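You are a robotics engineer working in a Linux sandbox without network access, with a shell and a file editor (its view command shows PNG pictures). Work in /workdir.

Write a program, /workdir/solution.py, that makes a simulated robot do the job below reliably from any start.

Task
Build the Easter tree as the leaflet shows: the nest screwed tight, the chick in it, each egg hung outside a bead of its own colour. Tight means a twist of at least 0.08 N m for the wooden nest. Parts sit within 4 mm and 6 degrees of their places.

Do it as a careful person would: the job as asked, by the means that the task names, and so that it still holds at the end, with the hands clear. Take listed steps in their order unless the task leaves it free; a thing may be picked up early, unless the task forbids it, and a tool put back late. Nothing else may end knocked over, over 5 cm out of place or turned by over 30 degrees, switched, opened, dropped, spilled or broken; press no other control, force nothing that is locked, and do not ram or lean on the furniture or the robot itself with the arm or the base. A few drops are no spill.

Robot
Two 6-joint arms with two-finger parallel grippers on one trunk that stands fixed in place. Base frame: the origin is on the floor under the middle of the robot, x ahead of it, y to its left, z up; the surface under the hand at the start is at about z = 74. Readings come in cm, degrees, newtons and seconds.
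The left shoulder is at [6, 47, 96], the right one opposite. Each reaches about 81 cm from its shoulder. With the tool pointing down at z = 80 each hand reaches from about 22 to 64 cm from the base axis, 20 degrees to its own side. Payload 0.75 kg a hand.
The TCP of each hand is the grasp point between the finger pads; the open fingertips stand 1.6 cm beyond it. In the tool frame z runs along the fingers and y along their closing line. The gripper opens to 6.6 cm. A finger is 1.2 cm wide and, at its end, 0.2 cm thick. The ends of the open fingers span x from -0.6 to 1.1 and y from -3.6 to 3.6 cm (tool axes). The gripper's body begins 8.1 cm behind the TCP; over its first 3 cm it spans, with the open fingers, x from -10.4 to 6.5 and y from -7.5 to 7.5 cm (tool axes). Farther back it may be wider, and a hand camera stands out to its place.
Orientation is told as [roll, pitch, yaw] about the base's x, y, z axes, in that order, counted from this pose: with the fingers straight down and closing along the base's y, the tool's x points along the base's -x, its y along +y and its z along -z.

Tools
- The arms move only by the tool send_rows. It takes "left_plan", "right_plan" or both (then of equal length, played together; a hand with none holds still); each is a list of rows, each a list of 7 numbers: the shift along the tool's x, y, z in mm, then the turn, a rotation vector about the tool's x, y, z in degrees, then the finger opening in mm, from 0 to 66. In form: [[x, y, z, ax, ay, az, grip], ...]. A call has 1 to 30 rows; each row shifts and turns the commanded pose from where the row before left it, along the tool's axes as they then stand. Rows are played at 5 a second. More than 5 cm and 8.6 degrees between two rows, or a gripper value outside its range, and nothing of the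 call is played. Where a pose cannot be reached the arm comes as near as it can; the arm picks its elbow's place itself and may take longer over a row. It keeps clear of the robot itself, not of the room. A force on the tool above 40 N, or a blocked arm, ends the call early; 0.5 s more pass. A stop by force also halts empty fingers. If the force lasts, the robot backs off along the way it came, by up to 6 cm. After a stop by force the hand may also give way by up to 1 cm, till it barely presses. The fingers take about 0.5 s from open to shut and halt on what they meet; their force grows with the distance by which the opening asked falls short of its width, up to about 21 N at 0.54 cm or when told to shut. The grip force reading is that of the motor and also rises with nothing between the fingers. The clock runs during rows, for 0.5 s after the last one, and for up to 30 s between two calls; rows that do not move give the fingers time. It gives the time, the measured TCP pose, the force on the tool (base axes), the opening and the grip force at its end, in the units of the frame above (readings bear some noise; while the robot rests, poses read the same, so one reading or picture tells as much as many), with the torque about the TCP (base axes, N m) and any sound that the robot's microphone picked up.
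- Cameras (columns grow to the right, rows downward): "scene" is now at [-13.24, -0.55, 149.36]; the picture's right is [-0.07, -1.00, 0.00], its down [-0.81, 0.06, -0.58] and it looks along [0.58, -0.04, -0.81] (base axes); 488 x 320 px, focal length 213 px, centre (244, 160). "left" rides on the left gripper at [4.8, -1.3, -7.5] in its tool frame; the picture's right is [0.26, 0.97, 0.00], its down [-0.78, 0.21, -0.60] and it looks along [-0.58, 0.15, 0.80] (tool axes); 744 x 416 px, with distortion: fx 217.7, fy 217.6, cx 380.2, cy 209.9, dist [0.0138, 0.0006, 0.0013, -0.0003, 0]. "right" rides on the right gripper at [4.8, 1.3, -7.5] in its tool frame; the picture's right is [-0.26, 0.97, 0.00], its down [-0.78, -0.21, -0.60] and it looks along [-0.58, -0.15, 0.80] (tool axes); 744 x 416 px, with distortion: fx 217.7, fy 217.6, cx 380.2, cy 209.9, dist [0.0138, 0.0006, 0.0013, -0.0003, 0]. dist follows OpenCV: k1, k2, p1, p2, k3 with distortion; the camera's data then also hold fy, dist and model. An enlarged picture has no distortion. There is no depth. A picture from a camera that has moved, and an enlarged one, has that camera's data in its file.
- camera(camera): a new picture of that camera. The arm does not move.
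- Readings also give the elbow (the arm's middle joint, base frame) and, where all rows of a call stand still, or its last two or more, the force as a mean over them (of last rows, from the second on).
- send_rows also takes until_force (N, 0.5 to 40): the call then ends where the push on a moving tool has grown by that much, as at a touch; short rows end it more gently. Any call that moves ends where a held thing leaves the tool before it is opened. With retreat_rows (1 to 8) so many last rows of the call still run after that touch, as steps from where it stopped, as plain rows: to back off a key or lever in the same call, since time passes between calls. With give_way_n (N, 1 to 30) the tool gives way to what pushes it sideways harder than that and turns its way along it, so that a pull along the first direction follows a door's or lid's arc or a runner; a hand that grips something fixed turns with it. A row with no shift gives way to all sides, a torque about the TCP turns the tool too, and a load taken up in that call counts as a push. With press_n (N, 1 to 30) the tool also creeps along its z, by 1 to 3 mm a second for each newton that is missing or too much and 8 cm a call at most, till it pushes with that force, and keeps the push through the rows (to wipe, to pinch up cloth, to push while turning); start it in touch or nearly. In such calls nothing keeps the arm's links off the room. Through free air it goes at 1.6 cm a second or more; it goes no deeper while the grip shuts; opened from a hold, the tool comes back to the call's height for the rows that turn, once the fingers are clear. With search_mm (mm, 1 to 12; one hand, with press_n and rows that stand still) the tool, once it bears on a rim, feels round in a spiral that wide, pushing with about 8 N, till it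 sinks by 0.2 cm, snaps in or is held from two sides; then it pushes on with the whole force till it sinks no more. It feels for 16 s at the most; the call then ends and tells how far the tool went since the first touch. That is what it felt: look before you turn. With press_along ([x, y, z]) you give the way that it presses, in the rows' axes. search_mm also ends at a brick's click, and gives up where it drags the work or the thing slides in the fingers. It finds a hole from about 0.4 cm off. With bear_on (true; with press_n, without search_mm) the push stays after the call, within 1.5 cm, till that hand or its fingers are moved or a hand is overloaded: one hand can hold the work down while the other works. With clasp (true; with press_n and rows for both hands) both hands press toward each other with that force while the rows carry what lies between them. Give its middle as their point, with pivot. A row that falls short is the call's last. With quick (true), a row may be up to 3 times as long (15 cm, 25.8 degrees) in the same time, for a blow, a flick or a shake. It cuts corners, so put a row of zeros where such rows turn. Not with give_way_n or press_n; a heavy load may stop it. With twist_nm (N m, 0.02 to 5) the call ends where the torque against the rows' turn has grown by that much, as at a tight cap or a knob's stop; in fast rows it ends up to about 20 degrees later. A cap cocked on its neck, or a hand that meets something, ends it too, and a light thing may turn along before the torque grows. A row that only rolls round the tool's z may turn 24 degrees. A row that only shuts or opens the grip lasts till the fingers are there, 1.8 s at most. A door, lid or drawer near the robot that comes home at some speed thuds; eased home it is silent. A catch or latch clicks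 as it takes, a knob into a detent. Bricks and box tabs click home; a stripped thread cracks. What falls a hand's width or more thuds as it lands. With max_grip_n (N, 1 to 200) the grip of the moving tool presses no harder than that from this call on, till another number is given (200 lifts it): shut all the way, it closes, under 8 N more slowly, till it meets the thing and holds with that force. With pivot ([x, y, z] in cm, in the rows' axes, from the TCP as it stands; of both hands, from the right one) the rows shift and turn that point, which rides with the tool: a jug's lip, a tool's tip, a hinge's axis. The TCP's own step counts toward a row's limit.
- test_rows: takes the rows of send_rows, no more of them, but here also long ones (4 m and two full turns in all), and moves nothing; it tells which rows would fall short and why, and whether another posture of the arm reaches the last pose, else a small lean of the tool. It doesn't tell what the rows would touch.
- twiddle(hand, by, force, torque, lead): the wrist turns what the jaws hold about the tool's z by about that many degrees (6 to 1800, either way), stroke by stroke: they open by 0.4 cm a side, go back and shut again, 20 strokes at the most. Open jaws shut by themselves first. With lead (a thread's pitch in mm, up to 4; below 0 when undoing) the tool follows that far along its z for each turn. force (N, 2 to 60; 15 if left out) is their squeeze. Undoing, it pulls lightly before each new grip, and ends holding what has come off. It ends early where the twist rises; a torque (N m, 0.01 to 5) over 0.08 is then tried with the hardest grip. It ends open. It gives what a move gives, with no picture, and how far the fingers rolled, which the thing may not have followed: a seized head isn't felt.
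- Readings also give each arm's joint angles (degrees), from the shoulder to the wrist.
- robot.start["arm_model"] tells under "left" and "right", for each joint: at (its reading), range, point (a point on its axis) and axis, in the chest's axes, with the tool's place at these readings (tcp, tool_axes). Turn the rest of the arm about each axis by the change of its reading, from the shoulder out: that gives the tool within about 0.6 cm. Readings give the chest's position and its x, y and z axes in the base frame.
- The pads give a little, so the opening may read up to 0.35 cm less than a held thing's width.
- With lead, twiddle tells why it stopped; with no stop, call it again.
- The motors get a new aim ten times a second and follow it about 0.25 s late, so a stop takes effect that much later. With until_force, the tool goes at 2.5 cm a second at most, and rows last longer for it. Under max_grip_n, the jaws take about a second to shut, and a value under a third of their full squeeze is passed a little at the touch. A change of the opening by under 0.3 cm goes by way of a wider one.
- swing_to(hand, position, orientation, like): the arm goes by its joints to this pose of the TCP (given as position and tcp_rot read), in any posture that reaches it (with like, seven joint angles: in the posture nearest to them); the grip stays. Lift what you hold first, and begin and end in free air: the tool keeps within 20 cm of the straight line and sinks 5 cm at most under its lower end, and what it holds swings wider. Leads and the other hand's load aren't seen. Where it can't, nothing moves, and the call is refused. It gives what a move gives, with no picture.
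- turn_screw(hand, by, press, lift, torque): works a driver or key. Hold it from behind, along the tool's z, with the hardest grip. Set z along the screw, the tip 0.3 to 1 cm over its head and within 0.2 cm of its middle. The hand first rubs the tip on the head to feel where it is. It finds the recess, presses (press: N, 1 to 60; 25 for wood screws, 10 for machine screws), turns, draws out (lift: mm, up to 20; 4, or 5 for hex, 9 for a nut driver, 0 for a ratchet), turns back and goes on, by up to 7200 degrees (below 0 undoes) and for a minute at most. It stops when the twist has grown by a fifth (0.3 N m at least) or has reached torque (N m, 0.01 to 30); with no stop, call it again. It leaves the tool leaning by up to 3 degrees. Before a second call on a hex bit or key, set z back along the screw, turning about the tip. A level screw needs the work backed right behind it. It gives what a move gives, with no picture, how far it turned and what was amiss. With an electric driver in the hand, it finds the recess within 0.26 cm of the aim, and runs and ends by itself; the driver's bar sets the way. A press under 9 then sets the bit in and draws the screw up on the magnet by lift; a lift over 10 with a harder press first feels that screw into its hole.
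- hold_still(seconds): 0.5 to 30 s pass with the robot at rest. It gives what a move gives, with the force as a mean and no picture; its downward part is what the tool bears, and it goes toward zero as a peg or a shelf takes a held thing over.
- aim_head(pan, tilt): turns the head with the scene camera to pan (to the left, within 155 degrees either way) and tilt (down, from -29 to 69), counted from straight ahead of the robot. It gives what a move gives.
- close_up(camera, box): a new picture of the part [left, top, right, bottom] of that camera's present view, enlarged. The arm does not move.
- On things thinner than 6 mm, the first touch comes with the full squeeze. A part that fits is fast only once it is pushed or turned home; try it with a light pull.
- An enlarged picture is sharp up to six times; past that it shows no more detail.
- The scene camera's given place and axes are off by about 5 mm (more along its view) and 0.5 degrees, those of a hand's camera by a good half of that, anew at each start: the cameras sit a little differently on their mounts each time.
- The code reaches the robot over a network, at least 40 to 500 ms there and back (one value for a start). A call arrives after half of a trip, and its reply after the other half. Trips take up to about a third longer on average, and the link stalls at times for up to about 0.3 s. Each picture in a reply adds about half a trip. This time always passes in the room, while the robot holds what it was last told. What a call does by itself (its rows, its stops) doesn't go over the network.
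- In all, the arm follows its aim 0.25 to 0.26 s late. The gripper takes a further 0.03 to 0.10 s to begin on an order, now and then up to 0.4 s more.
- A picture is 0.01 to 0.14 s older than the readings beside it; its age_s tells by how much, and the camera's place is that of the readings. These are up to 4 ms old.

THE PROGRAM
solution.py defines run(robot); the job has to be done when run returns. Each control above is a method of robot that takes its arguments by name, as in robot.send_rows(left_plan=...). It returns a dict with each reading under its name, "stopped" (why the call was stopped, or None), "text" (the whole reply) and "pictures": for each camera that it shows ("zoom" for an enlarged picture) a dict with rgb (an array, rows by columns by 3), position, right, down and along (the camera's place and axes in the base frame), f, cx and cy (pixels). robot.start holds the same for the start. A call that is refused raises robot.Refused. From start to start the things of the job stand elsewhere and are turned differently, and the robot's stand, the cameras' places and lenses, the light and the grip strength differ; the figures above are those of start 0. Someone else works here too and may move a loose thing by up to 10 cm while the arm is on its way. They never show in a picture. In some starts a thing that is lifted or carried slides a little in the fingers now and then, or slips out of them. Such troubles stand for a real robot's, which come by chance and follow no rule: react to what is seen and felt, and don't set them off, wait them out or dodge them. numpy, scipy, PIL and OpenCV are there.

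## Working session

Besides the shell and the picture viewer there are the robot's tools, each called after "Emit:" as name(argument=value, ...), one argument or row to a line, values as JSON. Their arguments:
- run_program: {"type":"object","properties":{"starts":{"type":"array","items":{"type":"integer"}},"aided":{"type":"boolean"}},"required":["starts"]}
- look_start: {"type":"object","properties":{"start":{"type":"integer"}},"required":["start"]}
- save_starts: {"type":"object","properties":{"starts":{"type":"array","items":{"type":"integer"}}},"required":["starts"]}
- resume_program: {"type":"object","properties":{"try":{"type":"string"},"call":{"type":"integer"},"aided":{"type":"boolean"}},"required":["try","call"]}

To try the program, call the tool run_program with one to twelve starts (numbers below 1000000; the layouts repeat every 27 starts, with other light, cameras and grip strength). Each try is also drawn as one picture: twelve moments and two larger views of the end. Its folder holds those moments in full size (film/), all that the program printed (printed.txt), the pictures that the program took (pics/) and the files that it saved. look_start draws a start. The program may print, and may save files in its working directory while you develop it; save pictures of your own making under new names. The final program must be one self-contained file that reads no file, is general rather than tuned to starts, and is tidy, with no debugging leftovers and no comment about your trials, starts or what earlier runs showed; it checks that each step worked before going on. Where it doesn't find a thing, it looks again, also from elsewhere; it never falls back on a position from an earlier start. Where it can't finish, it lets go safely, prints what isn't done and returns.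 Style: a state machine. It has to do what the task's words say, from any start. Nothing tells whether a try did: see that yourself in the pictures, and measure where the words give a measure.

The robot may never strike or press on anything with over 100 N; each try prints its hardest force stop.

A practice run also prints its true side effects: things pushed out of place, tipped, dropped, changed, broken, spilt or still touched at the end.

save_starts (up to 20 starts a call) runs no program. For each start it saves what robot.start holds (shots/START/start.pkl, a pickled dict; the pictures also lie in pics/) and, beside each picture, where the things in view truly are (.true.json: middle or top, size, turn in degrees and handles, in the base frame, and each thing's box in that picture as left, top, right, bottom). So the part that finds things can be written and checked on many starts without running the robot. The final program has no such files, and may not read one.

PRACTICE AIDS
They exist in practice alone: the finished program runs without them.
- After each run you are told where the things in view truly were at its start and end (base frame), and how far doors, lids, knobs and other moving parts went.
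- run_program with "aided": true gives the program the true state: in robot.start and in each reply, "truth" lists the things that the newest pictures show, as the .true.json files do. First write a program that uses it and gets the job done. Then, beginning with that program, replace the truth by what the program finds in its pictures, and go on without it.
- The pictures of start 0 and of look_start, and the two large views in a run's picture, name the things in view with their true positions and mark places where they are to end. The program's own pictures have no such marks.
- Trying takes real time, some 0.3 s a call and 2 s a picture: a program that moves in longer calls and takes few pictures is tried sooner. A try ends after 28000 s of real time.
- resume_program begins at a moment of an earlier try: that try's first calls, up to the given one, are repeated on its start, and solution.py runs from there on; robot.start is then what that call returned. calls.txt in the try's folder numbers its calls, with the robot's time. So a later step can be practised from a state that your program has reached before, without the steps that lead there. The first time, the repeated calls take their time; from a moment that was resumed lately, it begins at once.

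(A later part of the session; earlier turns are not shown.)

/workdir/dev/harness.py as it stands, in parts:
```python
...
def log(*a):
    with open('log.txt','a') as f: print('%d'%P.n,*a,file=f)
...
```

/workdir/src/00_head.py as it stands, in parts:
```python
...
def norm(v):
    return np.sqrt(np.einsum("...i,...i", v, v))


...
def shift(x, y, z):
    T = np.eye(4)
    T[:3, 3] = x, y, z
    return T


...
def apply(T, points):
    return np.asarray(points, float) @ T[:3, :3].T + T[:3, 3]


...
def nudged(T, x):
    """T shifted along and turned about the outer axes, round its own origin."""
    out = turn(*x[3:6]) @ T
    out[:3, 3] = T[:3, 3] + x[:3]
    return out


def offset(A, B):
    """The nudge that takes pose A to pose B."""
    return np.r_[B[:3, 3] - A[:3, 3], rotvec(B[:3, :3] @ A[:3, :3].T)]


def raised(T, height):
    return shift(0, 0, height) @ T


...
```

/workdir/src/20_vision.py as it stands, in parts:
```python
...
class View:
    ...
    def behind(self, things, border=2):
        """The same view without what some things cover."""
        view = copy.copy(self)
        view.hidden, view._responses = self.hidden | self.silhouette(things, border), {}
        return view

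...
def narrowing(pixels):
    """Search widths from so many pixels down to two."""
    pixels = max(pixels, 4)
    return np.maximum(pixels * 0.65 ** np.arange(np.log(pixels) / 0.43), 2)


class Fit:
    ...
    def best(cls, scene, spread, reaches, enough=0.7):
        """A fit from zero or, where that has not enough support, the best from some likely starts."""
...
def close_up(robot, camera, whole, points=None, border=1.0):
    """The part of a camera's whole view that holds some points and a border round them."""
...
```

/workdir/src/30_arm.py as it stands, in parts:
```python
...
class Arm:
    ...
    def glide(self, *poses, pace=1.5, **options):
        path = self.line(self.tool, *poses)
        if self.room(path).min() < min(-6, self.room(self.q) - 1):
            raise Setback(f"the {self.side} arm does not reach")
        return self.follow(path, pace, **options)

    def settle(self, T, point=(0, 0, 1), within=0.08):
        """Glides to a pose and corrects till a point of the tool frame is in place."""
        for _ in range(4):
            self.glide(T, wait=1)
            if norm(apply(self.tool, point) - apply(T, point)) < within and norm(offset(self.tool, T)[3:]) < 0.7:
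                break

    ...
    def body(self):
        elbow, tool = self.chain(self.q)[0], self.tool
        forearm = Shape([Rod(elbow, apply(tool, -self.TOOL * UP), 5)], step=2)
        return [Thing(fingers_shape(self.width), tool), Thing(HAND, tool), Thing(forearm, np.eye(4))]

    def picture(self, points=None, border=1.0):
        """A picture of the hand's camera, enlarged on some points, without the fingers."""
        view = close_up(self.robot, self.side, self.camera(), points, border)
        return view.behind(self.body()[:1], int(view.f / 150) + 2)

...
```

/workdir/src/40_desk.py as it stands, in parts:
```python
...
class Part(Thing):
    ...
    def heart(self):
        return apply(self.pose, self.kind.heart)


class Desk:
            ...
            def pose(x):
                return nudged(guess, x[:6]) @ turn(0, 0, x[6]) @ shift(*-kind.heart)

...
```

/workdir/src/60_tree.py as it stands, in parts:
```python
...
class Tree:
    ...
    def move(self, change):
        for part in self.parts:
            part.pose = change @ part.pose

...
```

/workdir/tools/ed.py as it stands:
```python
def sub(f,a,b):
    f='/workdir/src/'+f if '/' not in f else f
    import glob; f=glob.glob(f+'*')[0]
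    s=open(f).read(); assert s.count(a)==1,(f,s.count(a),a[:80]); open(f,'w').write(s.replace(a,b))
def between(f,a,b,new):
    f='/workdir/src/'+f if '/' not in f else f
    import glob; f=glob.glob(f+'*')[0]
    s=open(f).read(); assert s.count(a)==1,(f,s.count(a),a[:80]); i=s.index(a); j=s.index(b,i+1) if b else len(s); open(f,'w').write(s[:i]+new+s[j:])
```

```bash
cd /workdir && cat src/50_plan.py src/60_tree.py src/70_job.py
```

```text
# ---------------------------------------------------------------- planning

BACK_OFF, LIFT = 7.0, 4.0


@functools.cache
def hand_balls():
    return HAND.cover(0.9) + [0, 0, 0, 0.2]


@functools.cache
def finger_balls():
    root, tip = (Shape([Wedge(sections)], step=0.12) for sections in (FINGER[:3], FINGER[2:]))
    end = [(x, 0.05, 1.5, 0.25) for x in (-0.05, 0.32, 0.7)]
    return np.vstack([root.cover(0.55), tip.cover(0.27), end])


def jaws_balls(opening):
    one = finger_balls() + [0, opening / 2, 0, 0]
    return np.vstack([one, one * [1, -1, 1, 1]])


def carried(poses, points):
    """Points of a frame for each of many poses of it."""
    return points[:, :3] @ np.swapaxes(poses[..., :3, :3], -1, -2) + poses[..., None, :3, 3]


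class Obstacles:
    """Tells how far an arm keeps from some things and from the desk."""

    FAR = 2.5

    def __init__(self, desk, things):
        self.desk = desk
        things = [*things, desk.racks, desk.leaflet, Thing(SURROUNDINGS, desk.pose)]
        self.points = cKDTree(np.vstack([apply(thing.pose, thing.shape.skin) for thing in things]))

    def gap(self, poses, balls):
        distances = self.points.query(carried(poses, balls), distance_upper_bound=balls[:, 3].max() + self.FAR)[0]
        return np.minimum((distances - balls[:, 3]).min(-1), self.FAR)

    def height(self, poses, balls):
        centres = carried(poses, balls)
        return (centres[..., 2] - balls[:, 3] - self.desk.ground(centres)).min(-1)

    def arm_gap(self, arm, q, opening):
        tools, elbows = arm.tool_at(q), arm.chain(q)[0]
        wrists = tools[:, :3, 3] - arm.TOOL * tools[:, :3, 2]
        forearm = self.points.query(np.linspace(wrists, elbows, 9), distance_upper_bound=9)[0].min(0) - 6
        return np.min([self.gap(tools, jaws_balls(opening)), self.gap(tools, hand_balls()),
                       self.height(tools, hand_balls()), forearm, wrists[:, 2] - MAT_TOP - 5], 0)

    def route(self, arm, goal, cargo=None):
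        """Joint angles of a short free way to a goal; cargo is balls in the tool frame."""
        balls = jaws_balls(arm.opening) if cargo is None else cargo

        def gaps(q):
            tools = arm.tool_at(q)
            return np.min([self.arm_gap(arm, q, max(arm.width, arm.opening)), self.gap(tools, balls),
                           self.height(tools, balls)], 0)

        ends = np.array([arm.q, goal])
        random = np.random.default_rng(0)
        nodes = [ends]
        for count, spread in ((40, 2.5), (60, 6), (60, 12)):
            shares = np.clip(random.uniform(-0.3, 1.3, (count, 1)), 0, 1)
            tools = arm.tool_at(ends[0] + shares * (ends[1] - ends[0]))
            tools[:, :3, 3] += spread * (random.normal(size=(count, 3)) * [1, 1, 0.6] + UP)
            q = arm.joints_for(tools)
            q = q[arm.room(q) > 0]
            nodes.append(q[gaps(q) > 2])
        nodes = np.vstack(nodes)
        margins = np.minimum(gaps(nodes) - 0.15, 1.5)
        places = arm.tool_at(nodes)[:, :3, 3]
        lengths = norm(places[:, None] - places) + 0.2 * norm(nodes[:, None] - nodes) + 3
        costs, free = lengths.copy(), set()
        for _ in range(600):
            before = dijkstra(costs, indices=0, return_predecessors=True)[1]
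            if before[1] < 0:
                break
            way = [1]
            while way[0]:
                way.insert(0, before[way[0]])
            for a, b in sorted(set(zip(way, way[1:])) - free):
                count = int(lengths[a, b] / 1.5) + 2
                along = np.linspace(0, lengths[a, b], count)
                needed = np.minimum(np.minimum(margins[a] + along / 8, margins[b] + along[::-1] / 8), 1.5)
                if np.any(gaps(np.linspace(nodes[a], nodes[b], count)) < needed):
                    costs[a, b] = costs[b, a] = 0
                    break
                free.add((a, b))
            else:
                return nodes[way[1:]]
        raise Setback(f"no free way for the {arm.side} arm")


class Station:
    """A place for a part, the poses on its way there, and what each arm's grasps cost at it."""

    def __init__(self, pose, way=None, cost=0.0, action="set down", liking=None):
        self.pose, self.way, self.cost = pose, way or [raised(pose, LIFT)], cost
        self.action, self.liking = action, liking
        self.costs, self.checked = None, False

    def reckon(self, arms, grasps, desk):
        """Costs by reach and by the desk top alone."""
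        holds = np.array([grasp.tool for grasp in grasps])
        tools = self.pose @ holds
        tips = np.tile(grid((-0.19, 0.84), (-0.5, 0.5), [1.61], [1]), (len(grasps), 1, 1))
        tips[..., 1] *= [[grasp.opening] for grasp in grasps]
        tips = tips @ np.swapaxes(tools[:, :3], 1, 2)
        fits = ((tips[..., 2] - desk.ground(tips, 0.2)).min(1) > -0.1) & (tools[:, 2, 2] < 0.1)
        self.costs, self.checked = np.full((len(arms), len(grasps)), np.inf), False
        for costs, arm in zip(self.costs, arms):
            some = np.flatnonzero(fits)
            room = np.full(len(some), 90.0)
            for poses in (tools, tools @ shift(0, 0, -BACK_OFF), self.way[0] @ holds):
                room = np.minimum(room, arm.room(arm.joints_for(poses[some])))
                some, room = some[room > 0], room[room > 0]
            costs[some] = self.cost + 1 + 1.2 * np.exp(-room / 7)
            costs[some] += [grasps[k].cost / 2 for k in some]
            if self.liking:
                costs[some] += [self.liking(arm, grasps[k], tools[k]) for k in some]

    def check(self, arms, grasps, obstacles):
        """Adds the costs of coming near to other things."""
        self.checked = True
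        holds, openings = np.array([grasp.tool for grasp in grasps]), np.array([grasp.opening for grasp in grasps])
        for (costs, arm), opening in itertools.product(zip(self.costs, arms), np.unique(openings)):
            some = np.flatnonzero(np.isfinite(costs) & (openings == opening))
            gap, before = np.full(len(some), obstacles.FAR), costs.copy()
            costs[some] = np.inf
            stops = [(self.pose, back, opening) for back in (0, 1.5, 3, 5, BACK_OFF)]
            for pose, back, width in stops + [(pose, 0, opening - 1.2) for pose in self.way]:
                if len(some):
                    q = arm.joints_for(pose @ holds[some] @ shift(0, 0, -back))
                    gap = np.minimum(gap, obstacles.arm_gap(arm, q, width))
                    some, gap = some[gap > 0], gap[gap > 0]
            costs[some] = before[some] + 3 * np.exp(-gap / 0.3)


def next_move(arms, grasps, start, spots, goals, obstacles):
    """The first of the cheapest moves from the start to a goal, by way of spots where need be:
    the arm, the grasp and the station to go to. None if there is no such chain."""
    stations = goals + spots
    for station in [start] + stations:
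        station.reckon(arms, grasps, obstacles.desk)
    start.check(arms, grasps, obstacles)
    while stations:
        costs = np.array([station.costs.ravel() for station in stations])
        ahead = np.r_[np.zeros(len(goals)), np.full(len(spots), np.inf)]
        for _ in range(4):
            ahead[len(goals):] = (costs + (costs + ahead[:, None]).min(0)).min(1)[len(goals):]
        held = costs + ahead[:, None]
        chain, here = [], start
        while here not in goals:
            totals = here.costs.ravel() + held.min(0)
            if np.isinf(totals.min()) or len(chain) > 6:
                return None
            here = stations[held[:, totals.argmin()].argmin()]
            arm, grasp = divmod(totals.argmin(), len(grasps))
            chain.append((arms[arm], grasps[grasp], here))
        unchecked = [station for *_, station in chain if not station.checked]
        if not unchecked:
            return chain[0]
        for station in unchecked:
            station.check(arms, grasps, obstacles)
    return None


# ---------------------------------------------------------------- the tree

LEAFLET_STEPS = [LONG_TRUNK, BRANCHES["pink"], SHORT_TRUNK, BRANCHES["blue"], SHORT_TRUNK, BRANCHES["yellow"],
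                 STUDDED_TRUNK, BRANCHES["purple"], BOWL, BIRD] + [egg for egg in EGGS.values() for _ in range(2)]


class Tree:
    """The base and the parts that are on it, in the leaflet's order."""

    def __init__(self):
        self.base = Part(FOOT)
        self.parts = [self.base]

    @property
    def to_do(self):
        return LEAFLET_STEPS[len(self.parts) - 1:]

    def move(self, change):
        for part in self.parts:
            part.pose = change @ part.pose

    def branch_for(self, egg):
        return next(part for part in self.parts if part.kind is BRANCHES[egg.colour])

    def stations(self, liking):
        """The places where the next part may go."""
        kind, top = self.to_do[0], self.parts[-1]
        if isinstance(kind, Egg):
            return self.hooks(kind, liking)
        seat, yaws, clear = top.pose @ shift(0, 0, top.kind.rise), range(0, 360, 15), 3.0
        if isinstance(kind, Trunk):
            yaws = SQUARE
        elif isinstance(kind, Branch):
            wanted = heading(self.base.pose[:3, 0]) + 45 * (len(self.parts) - 2)
            yaws = [yaw for yaw in SQUARE if abs(wrap(heading(seat[:3, 0]) + yaw - wanted, 180)) < 45]
            clear = top.kind.top - top.kind.rise + 1.6
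        action = "screw" if kind is BOWL else "nestle" if kind is BIRD else "seat"
        poses = [seat @ turn(0, 0, yaw) for yaw in yaws]
        return [Station(pose, [raised(pose, clear)], 0, action, liking) for pose in poses]

    def hooks(self, kind, liking):
        """Ways to lead an egg's ring over a free tip of its branch, down to just outside the bead."""
        branch, stations = self.branch_for(kind), []
        for side in (0, 180):
            end = branch.pose @ turn(0, 0, side) @ shift(branch.kind.half, 0, 0)
            if all(norm(part.heart - end[:3, 3]) > 6 for part in self.parts if part.kind is kind):
                for flip, swing in itertools.product((0, 180), (0, -20, 20)):
                    hanging = turn(swing, 0, 0) @ turn(0, -12, 0) @ turn(0, 0, flip) @ shift(0, 0, -RING_HEIGHT)
                    way = [end @ shift(x, 0, z) @ hanging for x, z in ((1.6, 2.2), (-0.3, 1.85), (-2.1, 0.6))]
                    stations.append(Station(way[-1], way[:-1], abs(swing) / 60, "hang", liking))
        return stations


# ---------------------------------------------------------------- the job


def nearer(view, thing, others):
    """Those of the others that stand between a camera and a thing."""
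    eye = view.pose[:3, 3]
    return [other for other in others if other is not thing and other.kind is not FOOT
            and norm(other.heart - eye) < norm(thing.heart - eye)]


class Job:
    """The state machine: each state is a method that returns the next one."""

    def __init__(self, robot):
        self.robot = robot
        self.arms = self.right, self.left = Arm(robot, "right"), Arm(robot, "left")
        self.tree, self.loose = Tree(), [Part(kind) for kind in LEAFLET_STEPS]
        self.desk = self.head = self.overview = None
        self.arm = self.part = self.grasp = self.station = None
        self.calibrated, self.site = False, None

    # ------------------------------------------------ knowing where things are

    def known(self, but=None):
        return [part for part in self.tree.parts + self.loose if part.pose is not None and part is not but]

    def obstacles(self, but=None):
        return Obstacles(self.desk, self.known(but))

    def prepare(self):
        for arm in self.arms:
            arm.follow([arm.rest], 4)
            arm.calibrate_camera()
        self.robot.aim_head(pan=-5, tilt=52)
        self.head = View(self.robot.camera(camera="scene")["pictures"]["scene"])
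        view = panorama(self.robot, self.head, grid((22, 80), (-78, 50), (TABLE, TABLE + 6)))
        self.desk = Desk(view)
        self.head.pose = view.pose
        return self.survey

    def survey(self):
        for arm in self.arms:
            self.park(arm)
        corners = apply(self.desk.pose, grid((-21, 32), (-58, 54), (0, 6)))
        view = self.overview = panorama(self.robot, self.head, corners)
        self.track_tree(view)
        for part in self.known():
            if part in self.loose:
                self.track(view, part)
        missing = sorted((part for part in self.loose if part.pose is None), key=lambda part: part.kind.colour == "wood")
        self.desk.find([view], missing, self.known())
        return self.choose if self.calibrated else self.calibrate

    def track_tree(self, view):
        tree = self.tree
        if tree.base.pose is None:
            self.desk.find([view], [tree.base], [])
            if tree.base.pose is None:
                raise Setback("the base is not in view")

        def change(x):
            return nudged(tree.base.pose, np.r_[x[:2], 0, 0, 0, x[2]]) @ inv(tree.base.pose)

        views = [view.behind(nearer(view, part, self.known())) for part in tree.parts]
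        fit = Fit.best(lambda x: [(one, part.shape, inv(view.pose) @ change(x) @ part.pose)
                                  for one, part in zip(views, tree.parts)], [0.7, 0.7, 6], narrowing(8), 0.6)
        tree.move(change(fit.x))

    def track(self, view, part):
        """Forgets the pose of a loose part that a picture shows not to be there."""
        free = view.behind(nearer(view, part, self.known()) + [self.desk.leaflet])
        cover = view.silhouette([part])
        if cover.any() and free.hidden[cover].mean() < 0.5:
            seen = self.desk.refine([free], Part(part.kind, part.pose), thorough=False)
            if seen.support < 0.4 or view.coloured(part.kind.colour)[cover & ~free.hidden].mean() < 0.33:
                part.pose = None
            elif norm(seen.heart - part.heart) > 0.5:
                part.pose = None

    def calibrate(self):
        """Each arm looks at the mat from several sides to learn its errors."""
        obstacles = self.obstacles()
        for arm in self.arms:
            middle = apply(self.desk.pose, (0, -14 * arm.sign + 8 * (arm is self.left), 0))
            bearing, sights = heading(middle - arm.shoulder), 0
            for swing, reach, height, skew, pitch in ((0, 40, 24, 0, 0), (-18, 46, 17, 40, 30), (10, 50, 24, -45, 45),
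                                                      (8, 48, 15, 50, -10), (-5, 55, 17, 45, 55), (0, 36, 16, -50, 0)):
                point = np.r_[(arm.shoulder + reach * level(bearing + swing))[:2], MAT_TOP + height]
                q = arm.joints_for(Grasp(point, 0, bearing + swing + skew + 90, -pitch, 0).tool)
                if arm.room(q) > 0 and obstacles.arm_gap(arm, q[None], arm.opening)[0] > 2.4:
                    self.travel(arm, q)
                    sights += self.orient(arm, 1 + 12 / (1 + sights) ** 2)
            if sights < 2:
                raise Setback(f"the {arm.side} camera does not show the mat")
            self.park(arm)
        self.calibrated = True
        return self.choose

    def orient(self, arm, doubt=1.0):
        """Finds the true pose of a hand from the fixed things that its camera shows."""
        view, tool = arm.picture(), arm.tool
        free = view.behind(self.known(self.tree.base))
        marks = [(free.behind([self.tree.base, self.desk.racks]), self.desk.mat), (free, self.desk.racks)]
        marks += [(free, self.tree.base)] * (self.part is not self.tree.base)

        def scene(x):
            camera = inv(nudged(tool, x) @ arm.mount)
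            return [(one, mark.shape, camera @ mark.pose) for one, mark in marks]

        spread = np.repeat([0.25 * doubt ** 0.5, 0.4 * doubt ** 0.85], 3)
        fit = Fit.best(scene, spread, narrowing(7 * doubt ** 0.3), 0.7 if doubt == 1 else 0.9)
        if fit.support > 0.5 and fit.count > 50:
            arm.calibrate(nudged(tool, fit.x), fit.information)
            return True
        return False

    # ------------------------------------------------ moving through the air

    def travel(self, arm, q, held=None):
        for other in self.arms:
            if other is not arm:
                self.park(other)
        cargo = None if held is None else np.c_[apply(held, self.part.kind.balls[:, :3]), self.part.kind.balls[:, 3]]
        way = self.obstacles(None if held is None else self.part).route(arm, q, cargo)
        arm.follow(way, 3.5)

    def go(self, arm, tool, held=None):
        arm.slack = np.eye(4)
        self.travel(arm, arm.joints_for(tool), held)

    def park(self, arm):
        if np.abs(arm.q - arm.rest).max() > 5:
            arm.follow(self.obstacles().route(arm, arm.rest), 4)
            arm.slack = np.eye(4)

    # ------------------------------------------------ choosing the next move

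    def choose(self):
        base = self.tree.base
        if len(self.tree.parts) == 1 and self.site_cost(base.pose) > 1.0:
            return self.choose_site
        kind = self.tree.to_do[0]
        parts = sorted((part for part in self.known() if part in self.loose and part.kind is kind),
                       key=lambda part: (part is not self.part, norm(part.heart - self.right.shoulder)))
        if not parts:
            raise Setback(f"the {kind.name} is not in view")
        for part in parts:
            if self.plan(part, self.tree.stations(self.liking), self.spots(part)):
                return self.approach
        raise Setback(f"no way to move the {kind.name}")

    def liking(self, arm, grasp, tool):
        """What a grasp costs at the tree, where both cameras should see the joint."""
        kind = self.tree.to_do[0]
        if arm is not self.right:
            return np.inf
        if kind is BOWL:
            return 0 if norm(grasp.tool[:2, 3]) < 0.25 and tilt_of(tool) > 174 else np.inf
        hiding = max(0.0, 1 - angle_between(tool[:3, 2], tool[:3, 3] - self.head.pose[:3, 3]) / 45)
        if isinstance(kind, Egg):
            return 0.5 * hiding
        lean = np.degrees(np.arcsin(-tool[2, 0]))
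        return 1.5 * hiding + abs(lean - (45 if isinstance(kind, Trunk) else 20)) / 40

    def plan(self, part, goals, spots=()):
        move = next_move(self.arms, part.kind.grasps, Station(part.pose), list(spots), goals, self.obstacles(part))
        if move:
            self.part, (self.arm, self.grasp, self.station) = part, move
        return bool(move)

    def spots(self, part, shun=()):
        """Free places to set a part down: near it, where both arms reach, and near the right arm."""
        desk, kind = self.desk, part.kind
        things = [*self.known(part), *shun, desk.racks, desk.leaflet]
        taken = cKDTree(np.vstack([apply(thing.pose, thing.shape.skin)[:, :2] for thing in things]))
        points = apply(desk.pose, grid(np.arange(-13, 14, 2), np.arange(-35, 36, 2), [0]))
        room = np.minimum(taken.query(points[:, :2])[0], 8)
        chosen = []
        for anchor in (part.heart[:2], (38, 0), (38, -30)):
            order = np.argsort(0.3 * norm(points[:, :2] - anchor) - room)
            chosen += list(thinned(points[order][room[order] > 3.4], 4.5)[:3])
        rests = [kind.resting(kind.rests[0], yaw) for yaw in range(0, 1 if kind is BOWL else kind.period, 30)]
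        if tilt_of(part.pose) > 60:
            lying = shift(*-part.heart) @ part.pose
            lying = raised(lying, -apply(lying, kind.shape.skin)[:, 2].min())
            rests += [turn(0, 0, yaw) @ lying for yaw in range(0, 360, 30)]
        poses = [shift(*point) @ rest for point in thinned(np.array(chosen), 3) for rest in rests]
        return [Station(pose, cost=norm(pose[:3, 3] - part.heart) / 150) for pose in poses
                if taken.query(apply(pose, kind.balls[:, :3])[:, :2])[0].min() > 2
                and desk.beyond_mat(apply(pose, kind.balls[:, :3])).max() < 0]

    def site_cost(self, pose):
        """How unhandy a place of the base is: the right hand has to stand upright over the nest
        and get at every branch, which it does best if none points straight away from it."""
        way = pose[:2, 3] - self.right.shoulder[:2]
        skew = abs(wrap(heading(pose[:3, 0]) - heading(way), 180))
        return max(0, norm(way) - 48.5) ** 2 / 6 + (skew - 51) ** 2 / 70

    def choose_site(self):
        base, desk = self.tree.base, self.desk
        if min(self.site_cost(base.pose @ turn(0, 0, yaw)) for yaw in SQUARE) <= 1.0:
            base.pose = base.pose @ turn(0, 0, 90)
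            return self.choose
        others = self.known(base)
        skins = [cKDTree(apply(part.pose, part.shape.skin)[:, :2]) for part in others]
        sites = []
        for step in grid(np.arange(-16, 8), np.arange(-16, 10), [0]):
            pose = min((shift(*step) @ base.pose @ turn(0, 0, yaw) for yaw in range(-45, 135, 3)),
                       key=lambda T: self.site_cost(T) + abs(wrap(offset(base.pose, T)[5], 90)) / 100)
            track = np.linspace(base.pose[:3, 3], pose[:3, 3], 6)[1:]
            if self.site_cost(pose) < 0.6 and desk.beside_racks(track).min() > 8 and desk.beyond_mat(track).max() < -7.5:
                blocking = [part for part, skin in zip(others, skins) if skin.query(track[:, :2])[0].min() < 7.8]
                sites.append((self.site_cost(pose) + norm(step) / 8 + 2 * len(blocking), pose, track, blocking))
        if not sites:
            raise Setback("there is no room for the tree")
        _, pose, track, blocking = min(sites, key=lambda site: site[0])
        for part in blocking:
            if self.plan(part, self.spots(part, [Thing(BASE, shift(*point)) for point in track])):
                return self.approach
        pose = nudged(base.pose, np.r_[offset(base.pose, pose)[:5], wrap(offset(base.pose, pose)[5], 90)])
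        if blocking or not self.plan(base, [Station(pose, action="slide")]):
            raise Setback("no way to draw the base near")
        return self.approach

    # ------------------------------------------------ picking up

    def locate(self, part, reach, thorough=False):
        """Where the hand's camera sees a resting part."""
        points = apply(part.pose, part.shape.skin)
        view = self.arm.picture(points[norm(points - apply(part.pose, self.grasp.point)) < 8], 1.5)
        view = view.behind(nearer(view, part, self.known()))
        seen = self.desk.refine([view], Part(part.kind, part.pose), reach, False, 0.2)
        if thorough and seen.support < 0.6:
            self.desk.refine([view], seen, reach, True, 0.2)
        spun = offset(np.eye(4), inv(part.pose) @ seen.pose)[5]
        seen.pose = seen.pose @ turn(0, 0, -spun if part.kind is BOWL else wrap(spun, part.kind.period) - spun)
        return seen

    def approach(self):
        arm, part, grasp = self.arm, self.part, self.grasp
        arm.opening = grasp.opening
        self.go(arm, part.pose @ grasp.tool @ shift(0, 0, -BACK_OFF))
        self.orient(arm)
        seen = self.locate(part, 0.7, thorough=True)
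        if seen.support < 0.4:
            if part is not self.tree.base:
                part.pose = None
            raise Setback(f"the {part.kind.name} is not where it was")
        change = offset(part.pose @ grasp.tool, seen.pose @ grasp.tool)
        part.pose = seen.pose
        return self.take if norm(change[:3]) < 0.8 and norm(change[3:]) < 9 else self.choose

    def take(self):
        arm, part, grasp = self.arm, self.part, self.grasp
        arm.glide(part.pose @ grasp.tool @ shift(0, 0, -2.5), wait=1)
        seen = self.locate(part, 0.4)
        if seen.support < 0.3:
            arm.glide(arm.tool @ shift(0, 0, -4))
            raise Setback(f"the {part.kind.name} has moved")
        part.pose = seen.pose
        arm.settle(part.pose @ grasp.tool, within=0.15)
        arm.grip(0)
        if abs(arm.width + 0.1 - grasp.width) > 0.45:
            self.let_go()
            raise Setback(f"the fingers missed the {part.kind.name}")
        if part is self.tree.base:
            return self.slide
        self.held = inv(arm.tool) @ part.pose
        self.held[1, 3] -= apply(self.held, grasp.point)[1]
        arm.glide(raised(arm.tool, LIFT), pace=1.2)
        return self.carry

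    def slide(self):
        arm, base = self.arm, self.tree.base
        held = inv(arm.tool) @ base.pose
        for _ in range(2):
            arm.glide(shift(0, 0, base.pose[2, 3] - self.station.pose[2, 3]) @ self.station.pose @ inv(held),
                      pace=0.7, wait=2, touching=True)
        base.pose = arm.tool @ held
        base.pose = shift(*base.pose[:2, 3], MAT_TOP) @ turn(0, 0, heading(base.pose[:3, 0]))
        self.let_go()
        return self.survey

    def let_go(self):
        arm = self.arm
        arm.relax()
        arm.grip(self.grasp.opening)
        arm.glide(arm.tool @ shift(0, 0, -BACK_OFF), pace=1.5)

    def weigh_up(self):
        """Finds how the part sits in the fingers."""
        arm, part, point = self.arm, self.part, shift(*self.grasp.point)
        if arm.width < self.grasp.width - 0.8:
            raise Setback(f"the {part.kind.name} has slipped out")
        points = apply(self.held, part.shape.skin)
        view = arm.picture(apply(arm.tool, points[norm(points) < 9]), 0.7)

        def held(x):
            return nudged(self.held @ point, x) @ inv(point)

        fit = Fit.best(lambda x: [(view, part.shape, inv(arm.mount) @ held(x))], [0.3, 0.06, 0.3, 4, 8, 4],
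                       narrowing(0.4 * view.scale(arm.tool[:3, 3])), 0.6)
        if fit.support > 0.3:
            self.held = held(fit.x)

    def carry(self):
        self.weigh_up()
        self.go(self.arm, self.station.way[0] @ inv(self.held), self.held)
        return {"set down": self.set_down, "seat": self.seat}[self.station.action]

    def set_down(self):
        arm, part = self.arm, self.part
        part.pose = arm.tool @ self.held
        self.orient(arm)
        self.weigh_up()
        tool = self.station.pose @ inv(self.held)
        arm.glide(raised(tool, 1.2))
        arm.glide(raised(tool, -0.25), pace=0.4, wait=1, touching=True)
        part.pose = self.station.pose
        self.let_go()
        return self.survey

    def seat(self):
        return None


def run(robot):
    job = Job(robot)
    state = job.prepare
    while state:
        state = state()
```

```bash
cd /workdir && cat dev/harness.py dev/lib.py dev/offline.py tools/ed.py tools/mont.py solution.py; ls runs; cat runs/016_start0/log.txt | head -80; tail -5 runs/016_start0/calls.txt
```

```text
# dev wrapper: counts calls, checkpoints the job at each state, logs, saves overlays of fits
import lib, sys, time, pickle, os, json, traceback, numpy as np, cv2
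from lib import *
class Proxy:
    def __init__(s,r,n=0): s.r=r; s.n=n; s.start=r.start; s.Refused=r.Refused; s.t=0; s.last=None
    def __getattr__(s,k):
        f=getattr(s.r,k)
        def g(**a):
            rep=f(**a); s.n+=1; s.t=rep.get('t',s.t); s.last=rep
            if k not in('close_up','camera'):
                extra=[l for l in rep['text'].split('\n') if not l.startswith(('t:','left_','right_','chest','head pan','truth'))]
                if rep['stopped'] or k!='send_rows' or len(a)>2 or any(x in ' '.join(extra) for x in ('sound','heard','short')): log('   <',k,{x:y for x,y in a.items() if 'plan' not in x},rep['stopped'],'|'.join(extra)[:400])
            return rep
        return g
P=None
def log(*a):
    with open('log.txt','a') as f: print('%d'%P.n,*a,file=f)
lib.log=log
def shared():
    d={k:v for k,v in vars(lib).items() if isinstance(v,(Kind,Shape))}
    for c in BRANCHES: d['B'+c]=BRANCHES[c]; d['E'+c]=EGGS[c]
    for k,v in list(d.items()):
        if isinstance(v,Kind): d[k+'.s']=v.shape
    return d
def light(v): return dict(rgb=v.rgb,f=v.f,cx=v.centre[0]+.5,cy=v.centre[1]+.5,position=v.pose[:3,3],along=v.pose[:3,2],down=v.pose[:3,1])
def dump(o,f):
    ids={id(v):k for k,v in shared().items()}
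    class Pk(pickle.Pickler):
        def persistent_id(s,x): return 'robot' if isinstance(x,Proxy) else ids.get(id(x))
        def reducer_override(s,x):
            if isinstance(x,View): d=light(x); d['rgb']=cv2.imencode('.jpg',x.rgb,[1,97])[1]; return unlight,(d,np.packbits(x.hidden))
            return NotImplemented
    with open(f,'wb') as h: Pk(h).dump(o)
def unlight(d,h):
    d['rgb']=cv2.imdecode(d['rgb'],1); v=View(d); v.hidden=np.unpackbits(h)[:v.hidden.size].reshape(v.hidden.shape)>0; return v
def load(f,robot=None):
    d=shared(); d['robot']=robot
    class U(pickle.Unpickler):
        def persistent_load(s,k): return d[k]
    return U(open(f,'rb')).load()
def overlay(items,name):
    ims={}
    for v,sh,T in items:
        im=ims.setdefault(id(v.rgb),v.rgb[:,:,::-1].copy())
        for u in v.trace(sh,T)[1]: cv2.circle(im,tuple(np.round(u*16).astype(int)),12,(0,0,255),-1,cv2.LINE_AA,4)
    os.makedirs('ov',exist_ok=True); H=max(i.shape[0] for i in ims.values())
    cv2.imwrite('ov/%04d_%s.jpg'%(P.n,name),np.hstack([np.pad(i,((0,H-i.shape[0]),(0,0),(0,0))) for i in ims.values()]))
def patch():
    best=Fit.best.__func__
    def b(cls,scene,*a,**k):
        f=best(cls,scene,*a,**k); who=sys._getframe(1).f_code.co_name
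        log('   fit',who,'sup %.2f n %d'%(f.support,f.count),np.round(f.shares,1) if len(f.shares)>1 else '',f.x); overlay(scene(f.x),who); return f
    Fit.best=classmethod(b)
    ref=Desk.refine
    def r(s,views,part,*a,**k):
        p0=part.pose; o=ref(s,views,part,*a,**k); who=sys._getframe(1).f_code.co_name
        if who=='locate' or who=='track' and (o.support<.4 or norm(offset(p0,o.pose)[:3])>.5):
            log('   fit',who,o.kind.name,'sup %.2f'%o.support,offset(p0,o.pose))
            if who=='locate': overlay([(v,o.shape,inv(v.pose)@o.pose) for v in views],who)
        return o
    Desk.refine=r
    fi=Desk.find
    def f(s,views,missing,*a,**k):
        fi(s,views,missing,*a,**k)
        if missing:
            log('   find','; '.join(p.kind.name+(' NONE' if p.pose is None else ' %s t%d m%.0f'%(np.round(p.heart[:2]),tilt_of(p.pose),p.merit)) for p in missing))
            it=[(v,p.shape,inv(v.pose)@p.pose) for p in missing+[s.mat] if p.pose is not None for v in views]; overlay(it,'find')
    Desk.find=f
def run(robot,resume=None,state=None,until=None,extra=None):
    global P
    P=Proxy(robot); patch()
    if resume:
        P.n=int(resume.split('/')[-1][:4]); import glob
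        job,name=load(sorted(glob.glob('/workdir/runs/'+resume.replace('/','/ck/')+'*'))[-1],P); name=state or name
        for a in job.arms:
            if a.side+'_position' in robot.start: a.read(robot.start)
    else: job,name=Job(P),'prepare'
    os.makedirs('ck',exist_ok=True)
    if extra: return extra(job,P)
    st=getattr(job,name); k=0
    while st:
        k+=1; dump((job,st.__name__),'ck/%04d_%03d_%s'%(P.n,k,st.__name__))
        info=''
        if st.__name__=='approach':
            T=job.station.pose@job.grasp.tool; T0=job.part.pose@job.grasp.tool
            info='%s %s at %s t%d w%.1f p%d tool h%d t%d -> %s %s t%d tool h%d t%d'%(job.arm.side,job.part.kind.name,np.round(job.part.heart[:2]),tilt_of(job.part.pose),job.grasp.width,job.grasp.pitch,heading(T0[:3,2]),180-tilt_of(T0),job.station.action,np.round(job.station.pose[:2,3]),tilt_of(job.station.pose),heading(T[:3,2]),180-tilt_of(T))
        log('%s t=%.0f cpu=%.0f'%(st.__name__.upper(),P.t,time.process_time()),info)
        if until and until(job,st.__name__): break
        try: st=job.step(st) if hasattr(job,'step') else st()
        except Exception: log(traceback.format_exc()); print(traceback.format_exc()[-600:]); break
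    log('END built',len(job.tree.parts)-1)
lib.print=lambda *a:(log('!!',*a))
# exec all src parts in one namespace + dev helpers
import glob as _g, pickle, sys, time, json, os
for _f in sorted(_g.glob('/workdir/src/*.py')):
    exec(compile(open(_f).read(),_f,'exec'))
np.set_printoptions(precision=2,suppress=True,linewidth=170)
sys.path.insert(0,'/workdir/tools')
from mont import mont
def draw(view,items,scale=1,crop=None,col=(0,0,255)):
    im=cv2.resize(view.rgb[:,:,::-1].copy(),None,fx=scale,fy=scale,interpolation=cv2.INTER_CUBIC)
    allp=[]
    for sh,T in items:
        p,px,n=view.trace(sh,inv(view.pose)@T); allp.append(px)
        for u in px: cv2.circle(im,tuple(np.round(((u+.5)*scale-.5)*16).astype(int)),10,col,-1,cv2.LINE_AA,4)
    if crop:
        px=np.vstack(allp); c=((px.min(0)+px.max(0))/2*scale) if len(px) else view.size/2*scale
        im=cv2.getRectSubPix(im,(crop,crop),(int(c[0])+.5,int(c[1])+.5))
    return im
def truths(D):
    seen={}
    for l in D['truth']:
        for t in l:
            if any(k in t['name'] for k in ('egg','trunk','branch','chick','nest')) and not any(norm(np.subtract(t['centre'],c))<1 for c in seen): seen[tuple(t['centre'])]=t
    return list(seen.values())
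# run states offline from a checkpoint until the first robot call
import sys,os; sys.path.insert(0,'/workdir/dev')
import harness,glob
from harness import *
def ck(name):
    f=sorted(glob.glob('/workdir/runs/'+name.replace('/','/ck/')+'*'))
    f=[x for x in f if os.path.getsize(x)>0]
    for x in f[::-1]:
        try: return load(x)
        except Exception as e: pass
def sub(f,a,b):
    f='/workdir/src/'+f if '/' not in f else f
    import glob; f=glob.glob(f+'*')[0]
    s=open(f).read(); assert s.count(a)==1,(f,s.count(a),a[:80]); open(f,'w').write(s.replace(a,b))
def between(f,a,b,new):
    f='/workdir/src/'+f if '/' not in f else f
    import glob; f=glob.glob(f+'*')[0]
    s=open(f).read(); assert s.count(a)==1,(f,s.count(a),a[:80]); i=s.index(a); j=s.index(b,i+1) if b else len(s); open(f,'w').write(s[:i]+new+s[j:])
import sys,cv2,numpy as np
def mont(files,cols,scale=1.0,out='/workdir/pics/m.png',label=True):
    ims=[cv2.imread(f) if isinstance(f,str) else f for f in files]
    ims=[cv2.resize(i,None,fx=scale,fy=scale,interpolation=cv2.INTER_AREA if scale<1 else cv2.INTER_CUBIC) for i in ims]
    h=max(i.shape[0] for i in ims); w=max(i.shape[1] for i in ims)
    rows=(len(ims)+cols-1)//cols
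    o=np.zeros((rows*h,cols*w,3),np.uint8)
    for k,i in enumerate(ims):
        r,c=divmod(k,cols); o[r*h:r*h+i.shape[0],c*w:c*w+i.shape[1]]=i
        if label and isinstance(files[k],str): cv2.putText(o,files[k].split('/')[-1][:-4],(c*w+3,r*h+13),0,0.45,(0,255,255),1)
    cv2.imwrite(out,o)
if __name__=='__main__':
    mont(sys.argv[3:],int(sys.argv[1]),float(sys.argv[2]))
import os; os.environ['OMP_NUM_THREADS']='1'
import sys; sys.path.insert(0,'/workdir/dev')
import harness
def run(robot): harness.run(robot)
003_start1
004_start2
005_start2
006_start14
006_start6
007_start0
008_start2
009_start4
010_start11
011_start22
012_start2
012_start6
013_start0
014_start10
014_start12
014_start13
014_start15
014_start18
014_start19
014_start22
014_start24
014_start26
014_start5
014_start6
014_start9
015_start0
016_start0
0 PREPARE t=0 cpu=0 
10    fit calibrate_camera sup 0.78 n 691 [0.8 0.8 0.7] [ 0.07 -0.16  0.05  0.2  -0.07 -0.15]
20    fit calibrate_camera sup 0.87 n 691 [0.9 0.9 0.9] [-0.01  0.06 -0.25  0.06  0.03  0.29]
21    < aim_head {'pan': -5, 'tilt': 52} None 
30 SURVEY t=20 cpu=1 
38    find base [ 46. -12.] t0 m61
38    fit track_tree sup 0.78 n 489  [-0.   -0.    0.02]
38    find longest branch [28.  3.] t0 m36; long branch [ 28. -27.] t0 m34; short branch [34.  3.] t0 m28; shortest branch [ 34. -27.] t0 m23; chick [54.  7.] t0 m7; pink egg [ 50. -55.] t0 m14; pink egg [ 61. -58.] t0 m12; blue egg [ 39. -30.] t0 m14; blue egg [ 45. -50.] t1 m13; yellow egg [ 34. -47.] t0 m16; yellow egg [ 33. -41.] t0 m15; purple egg [ 40. -49.] t0 m16; purple egg [ 55. -38.] t1 m11; long trunk piece [ 33. -13.] t0 m20; short trunk piece [42.  2.] t0 m15; short trunk piece [43. 29.] t1 m10; studded trunk piece [67. 25.] t0 m9; nest [39. 15.] t0 m18
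38 CALIBRATE t=20 cpu=19 
40    fit orient sup 0.70 n 808 [0.5 0.8 0.7] [ 0.04  0.15 -0.01  0.9  -0.4  -1.35]
42    fit orient sup 0.74 n 634 [0.6 0.8 0.8] [-0.17 -0.09 -0.28 -0.06 -0.58 -0.49]
44    fit orient sup 0.92 n 253 [0.9 0.9 0. ] [-0.22  0.21  0.14 -0.2  -0.14  0.17]
46    fit orient sup 0.70 n 614 [0.6 0.8 0.8] [ 0.27 -0.05  0.18 -0.03  0.65  0.11]
48    fit orient sup 0.89 n 206 [0.9 0.  0.7] [-0.11 -0.01 -0.13  0.14 -0.09 -0.06]
50    fit orient sup 0.82 n 732 [0.7 0.9 0.8] [-0.1   0.08  0.1  -0.27 -0.02 -0.15]
53    fit orient sup 0.40 n 926 [0.6 0.1 0.5] [-0.68 -0.05 -0.07 -2.57  0.85 -0.97]
55    fit orient sup 0.60 n 666 [0.8 0.3 0.7] [-0.42  0.51 -0.37 -0.07  1.78 -0.06]
57    fit orient sup 0.81 n 797 [0.9 0.8 0.7] [ 0.79  0.56  0.56 -1.29 -1.64  0.39]
59    fit orient sup 0.72 n 270 [0.7 0.  0.7] [-0.12 -0.11  0.04 -0.23  0.07  0.08]
61    fit orient sup 0.96 n 179 [1.  0.  0.9] [-0.14  0.08 -0.01  0.27 -0.25  0.01]
63    fit orient sup 0.59 n 1003 [0.8 0.7 0.3] [-0.   -0.04 -0.05  0.1  -0.19 -0.01]
64 CHOOSE t=96 cpu=24 
64 CHOOSE_SITE t=96 cpu=24 
64 APPROACH t=96 cpu=26 right base at [ 46. -12.] t0 w1.4 p-15 tool h45 t15 -> slide [ 42. -14.] t0 tool h78 t14
66    fit orient sup 0.62 n 166 [0.6 0.9] [-0.07  0.05  0.08  0.06 -0.15 -0.01]
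67    fit locate base sup 0.84 [-0.07 -0.01  0.15 -0.05  0.29  0.46]
67 TAKE t=102 cpu=27 
69    fit locate base sup 0.82 [-0.01  0.   -0.01  0.08  0.01 -0.44]
72 SLIDE t=108 cpu=27 
77 SURVEY t=117 cpu=27 
86    fit track_tree sup 0.77 n 441  [ 0.1  -0.04  0.33]
86 CHOOSE t=121 cpu=28 
86 CHOOSE_SITE t=121 cpu=28 
86 CHOOSE t=121 cpu=28 
86 APPROACH t=121 cpu=29 right long trunk piece at [ 33. -13.] t0 w1.4 p-45 tool h-14 t45 -> seat [ 42. -14.] t0 tool h81 t45
88    fit orient sup 0.80 n 736 [0.9 0.8 0.8] [-0.16  0.02 -0.16  0.03 -0.18 -0.02]
89    fit locate long trunk piece sup 0.81 [ 0.01 -0.03 -0.12 -0.14 -0.37 -0.58]
89 TAKE t=128 cpu=29 
91    fit locate long trunk piece sup 0.73 [ 0.06 -0.01 -0.05 -0.02 -0.07 -0.55]
94 CARRY t=134 cpu=29 
95    fit weigh_up sup 0.66 n 191  [-0.16 -0.    0.03 -0.88  1.84 -0.25]
96 SEAT t=141 cpu=30 
96 END built 0
92 131.1 s send_rows
93 132.1 s send_rows
94 133.8 s send_rows
95 133.9 s close_up
96 140.7 s send_rows
```

```bash
cd /workdir && cat > /tmp/e.py <<'EOF'
import sys; sys.path.insert(0,'/workdir/tools')
from ed import *
sub('70',"self.arm = self.part = self.grasp = self.station = None","self.arm = self.part = self.grasp = self.station = self.held = None")
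between('70','    def seat(self):','\n\ndef run(','''    # ------------------------------------------------ joining

    def gauge(self, doubt=1.0):
        """Finds with both cameras how the held part stands to the tree."""
        arm, part, tree = self.arm, self.part, self.tree
        tool, held, point = arm.tool, self.held, shift(*self.grasp.point)
        part.pose = tool @ held
        joint = shift(*self.station.pose[:3, 3])
        points = np.vstack([apply(thing.pose, thing.shape.skin) for thing in (part, *tree.parts)])
        near = points[np.minimum(norm(points - joint[:3, 3]), norm(points - tool[:3, 3])) < 4]
        hand = arm.picture(near if not isinstance(part.kind, Branch) else None, 0.7)
        head = close_up(self.robot, "scene", self.head, near).behind(arm.body(), 4)
        layers = sorted([part, *tree.parts], key=lambda thing: -thing.heart[2])
        sights = [(k, view.behind(layers[:layers.index(thing)]), thing)
                  for k, view in enumerate((hand, head)) for thing in layers]

        def poses(x):
            return nudged(tool, x[:6]), nudged(held @ point, x[6:12]) @ inv(point), nudged(joint, x[12:]) @ inv(joint)

        def scene(x):
            tool, held, change = poses(x)
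            cameras = inv(tool @ arm.mount), inv(head.pose)
            return [(view, thing.shape, cameras[k] @ (tool @ held if thing is part else change @ thing.pose))
                    for k, view, thing in sights]

        spread = [0.2, 0.2, 0.2, 0.4, 0.4, 0.4, 0.1, 0.05, 0.1, 1.5, 3, 1.5, 0.15, 0.15, 0.05, 0.3, 0.3, 1.5]
        fit = Fit.best(scene, doubt * np.array(spread), narrowing(10 * doubt), 0.55)
        tool, self.held, change = poses(fit.x)
        arm.pin(tool)
        tree.move(change)
        self.station.move(change)
        return fit

    def seat(self):
        return None
''')
sub('50','''    def reckon(self''','''    def move(self, change):
        self.pose, self.way = change @ self.pose, [change @ pose for pose in self.way]

    def reckon(self''')
EOF
python3 /tmp/e.py
cat > solution.py <<'EOF'
import os; os.environ['OMP_NUM_THREADS']='1'
import sys; sys.path.insert(0,'/workdir/dev')
import harness
from harness import *
def ex(job,robot):
    arm=job.arm
    def err(): return offset(job.station.pose,arm.tool@job.held)
    def g(d=1):
        f=job.gauge(d); log('err',err(),'doubt',f.doubt, 'F',arm.force)
    g()
    arm.settle(raised(job.station.pose,2.0)@inv(job.held),job.held[:3,3],0.04); log('pred',err())
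    g(.5)
    arm.settle(raised(job.station.pose,1.8)@inv(job.held),job.held[:3,3],0.04); log('pred',err())
    g(.5)
    arm.glide(raised(job.station.pose,1.0)@inv(job.held),pace=0.2,wait=1,touching=True); log('pred',err())
    g(.5)
def run(robot): harness.run(robot,resume='016_start0/0096',extra=ex)
EOF
```

```text
(no output)
```

Emit:
resume_program(
  try="016_start0",
  call=96,
)

```text
start 0: the program ran to its end; ended at 153 s after 17 calls; force stops 0; side effects: et trunk is still touched; picture: runs/017_start0/film.png
truly, at the start (base frame, cm): long trunk piece middle [32.6, -13.4, 79.2], turned -16.0 degrees; longest branch middle [27.7, 3.0, 75.7], turned -90.0 degrees; hanging egg middle [61.1, -58.6, 77.1], turned -33.0 degrees; hanging egg middle [50.6, -55.0, 77.1], turned 101.0 degrees; short trunk piece middle [42.9, 29.2, 77.1], turned -84.0 degrees; long branch middle [27.7, -27.0, 75.7], turned -90.0 degrees; hanging egg middle [45.3, -50.6, 77.7], turned -101.0 degrees; hanging egg middle [39.1, -30.0, 77.7], turned -37.0 degrees; short trunk piece middle [42.1, 2.0, 77.7], turned 161.0 degrees; short branch middle [34.0, 3.0, 75.7], turned -90.0 degrees; hanging egg middle [34.3, -47.3, 77.7], turned 116.0 degrees; hanging egg middle [33.1, -40.8, 77.7], turned -19.0 degrees; studded trunk piece middle [67.2, 25.2, 76.7], turned -97.0 degrees; shortest branch middle [34.0, -27.0, 75.7], turned -90.0 degrees; hanging egg middle [39.9, -49.7, 77.7], turned 36.0 degrees; hanging egg middle [55.3, -38.1, 77.7], turned -160.0 degrees
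truly, at the end (base frame, cm): long trunk piece middle [42.2, -13.9, 82.5], turned 80.0 degrees; longest branch middle [27.7, 3.0, 75.7], turned -90.0 degrees; hanging egg middle [61.1, -58.6, 77.1], turned -33.0 degrees; hanging egg middle [50.6, -55.0, 77.1], turned 101.0 degrees; short trunk piece middle [42.9, 29.2, 77.1], turned -84.0 degrees; long branch middle [27.7, -27.0, 75.7], turned -90.0 degrees; hanging egg middle [45.3, -50.6, 77.7], turned -101.0 degrees; hanging egg middle [39.1, -30.0, 77.7], turned -37.0 degrees; short trunk piece middle [42.1, 2.0, 77.7], turned 161.0 degrees; short branch middle [34.0, 3.0, 75.7], turned -90.0 degrees; hanging egg middle [34.3, -47.3, 77.7], turned 116.0 degrees; hanging egg middle [33.1, -40.8, 77.7], turned -19.0 degrees; studded trunk piece middle [67.2, 25.2, 76.7], turned -97.0 degrees; shortest branch middle [34.0, -27.0, 75.7], turned -90.0 degrees; hanging egg middle [39.9, -49.7, 77.7], turned 36.0 degrees; hanging egg middle [55.3, -38.1, 77.7], turned -160.0 degrees
```

```bash
cd /workdir && cat runs/017_start0/log.txt && python3 tools/mont.py 1 1.0 $(ls runs/017_start0/ov/*.jpg | sed -n '1p;3p;4p')
```

```text
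98    fit gauge sup 0.74 n 879 [0.6 0.8 0.8 0.7] [-0.   -0.06 -0.13 -0.01 -0.36 -0.    0.04  0.    0.02 -0.26 -3.01 -0.39 -0.01 -0.    0.02  0.03 -0.06 -0.05]
98 err [-0.15  0.47  2.93  3.14 -0.64  0.83] doubt [0.07 0.05 0.06 0.28 0.2  0.4  0.02 0.02 0.04 0.84 0.31 0.91 0.04 0.02 0.04 0.23 0.21 1.45] F [-5.5 -3.9  1.9]
102 pred [ 0.04  0.06  2.03 -0.01 -0.08  0.07]
104    fit gauge sup 0.76 n 876 [0.6 0.8 0.9 0.8] [-0.01 -0.02  0.03 -0.02 -0.04  0.   -0.    0.   -0.01 -0.07 -0.01 -0.05 -0.01 -0.   -0.    0.01 -0.04 -0.02]
104 err [ 0.04  0.03  2.07 -0.03 -0.06  0.17] doubt [0.04 0.03 0.04 0.17 0.15 0.2  0.02 0.01 0.03 0.48 0.27 0.53 0.02 0.02 0.02 0.14 0.13 0.75] F [ 6.6  3.1 -1.7]
108 pred [-0.03 -0.01  1.78  0.08  0.07  0.  ]
110    fit gauge sup 0.75 n 876 [0.6 0.8 0.9 0.7] [ 0.01  0.03  0.   -0.01 -0.04  0.    0.   -0.   -0.   -0.02 -0.16 -0.11  0.02 -0.    0.    0.01 -0.03 -0.01]
110 err [-0.01  0.03  1.78  0.2  -0.03  0.11] doubt [0.04 0.03 0.04 0.17 0.15 0.2  0.02 0.01 0.03 0.48 0.27 0.53 0.02 0.02 0.02 0.14 0.13 0.75] F [ 7.9  4.  -4.6]
111 pred [ 0.04  0.02  1.12  0.25 -0.11 -0.16]
113    fit gauge sup 0.76 n 866 [0.6 0.8 0.9 0.7] [-0.04  0.02 -0.01 -0.01 -0.01  0.   -0.   -0.   -0.01 -0.2   0.34  0.02  0.   -0.    0.    0.01 -0.03  0.  ]
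113 err [-0.03 -0.01  1.11 -0.07  0.14 -0.04] doubt [0.04 0.03 0.03 0.17 0.15 0.2  0.02 0.01 0.03 0.48 0.27 0.53 0.02 0.02 0.02 0.14 0.13 0.75] F [0.  0.2 4. ]
```

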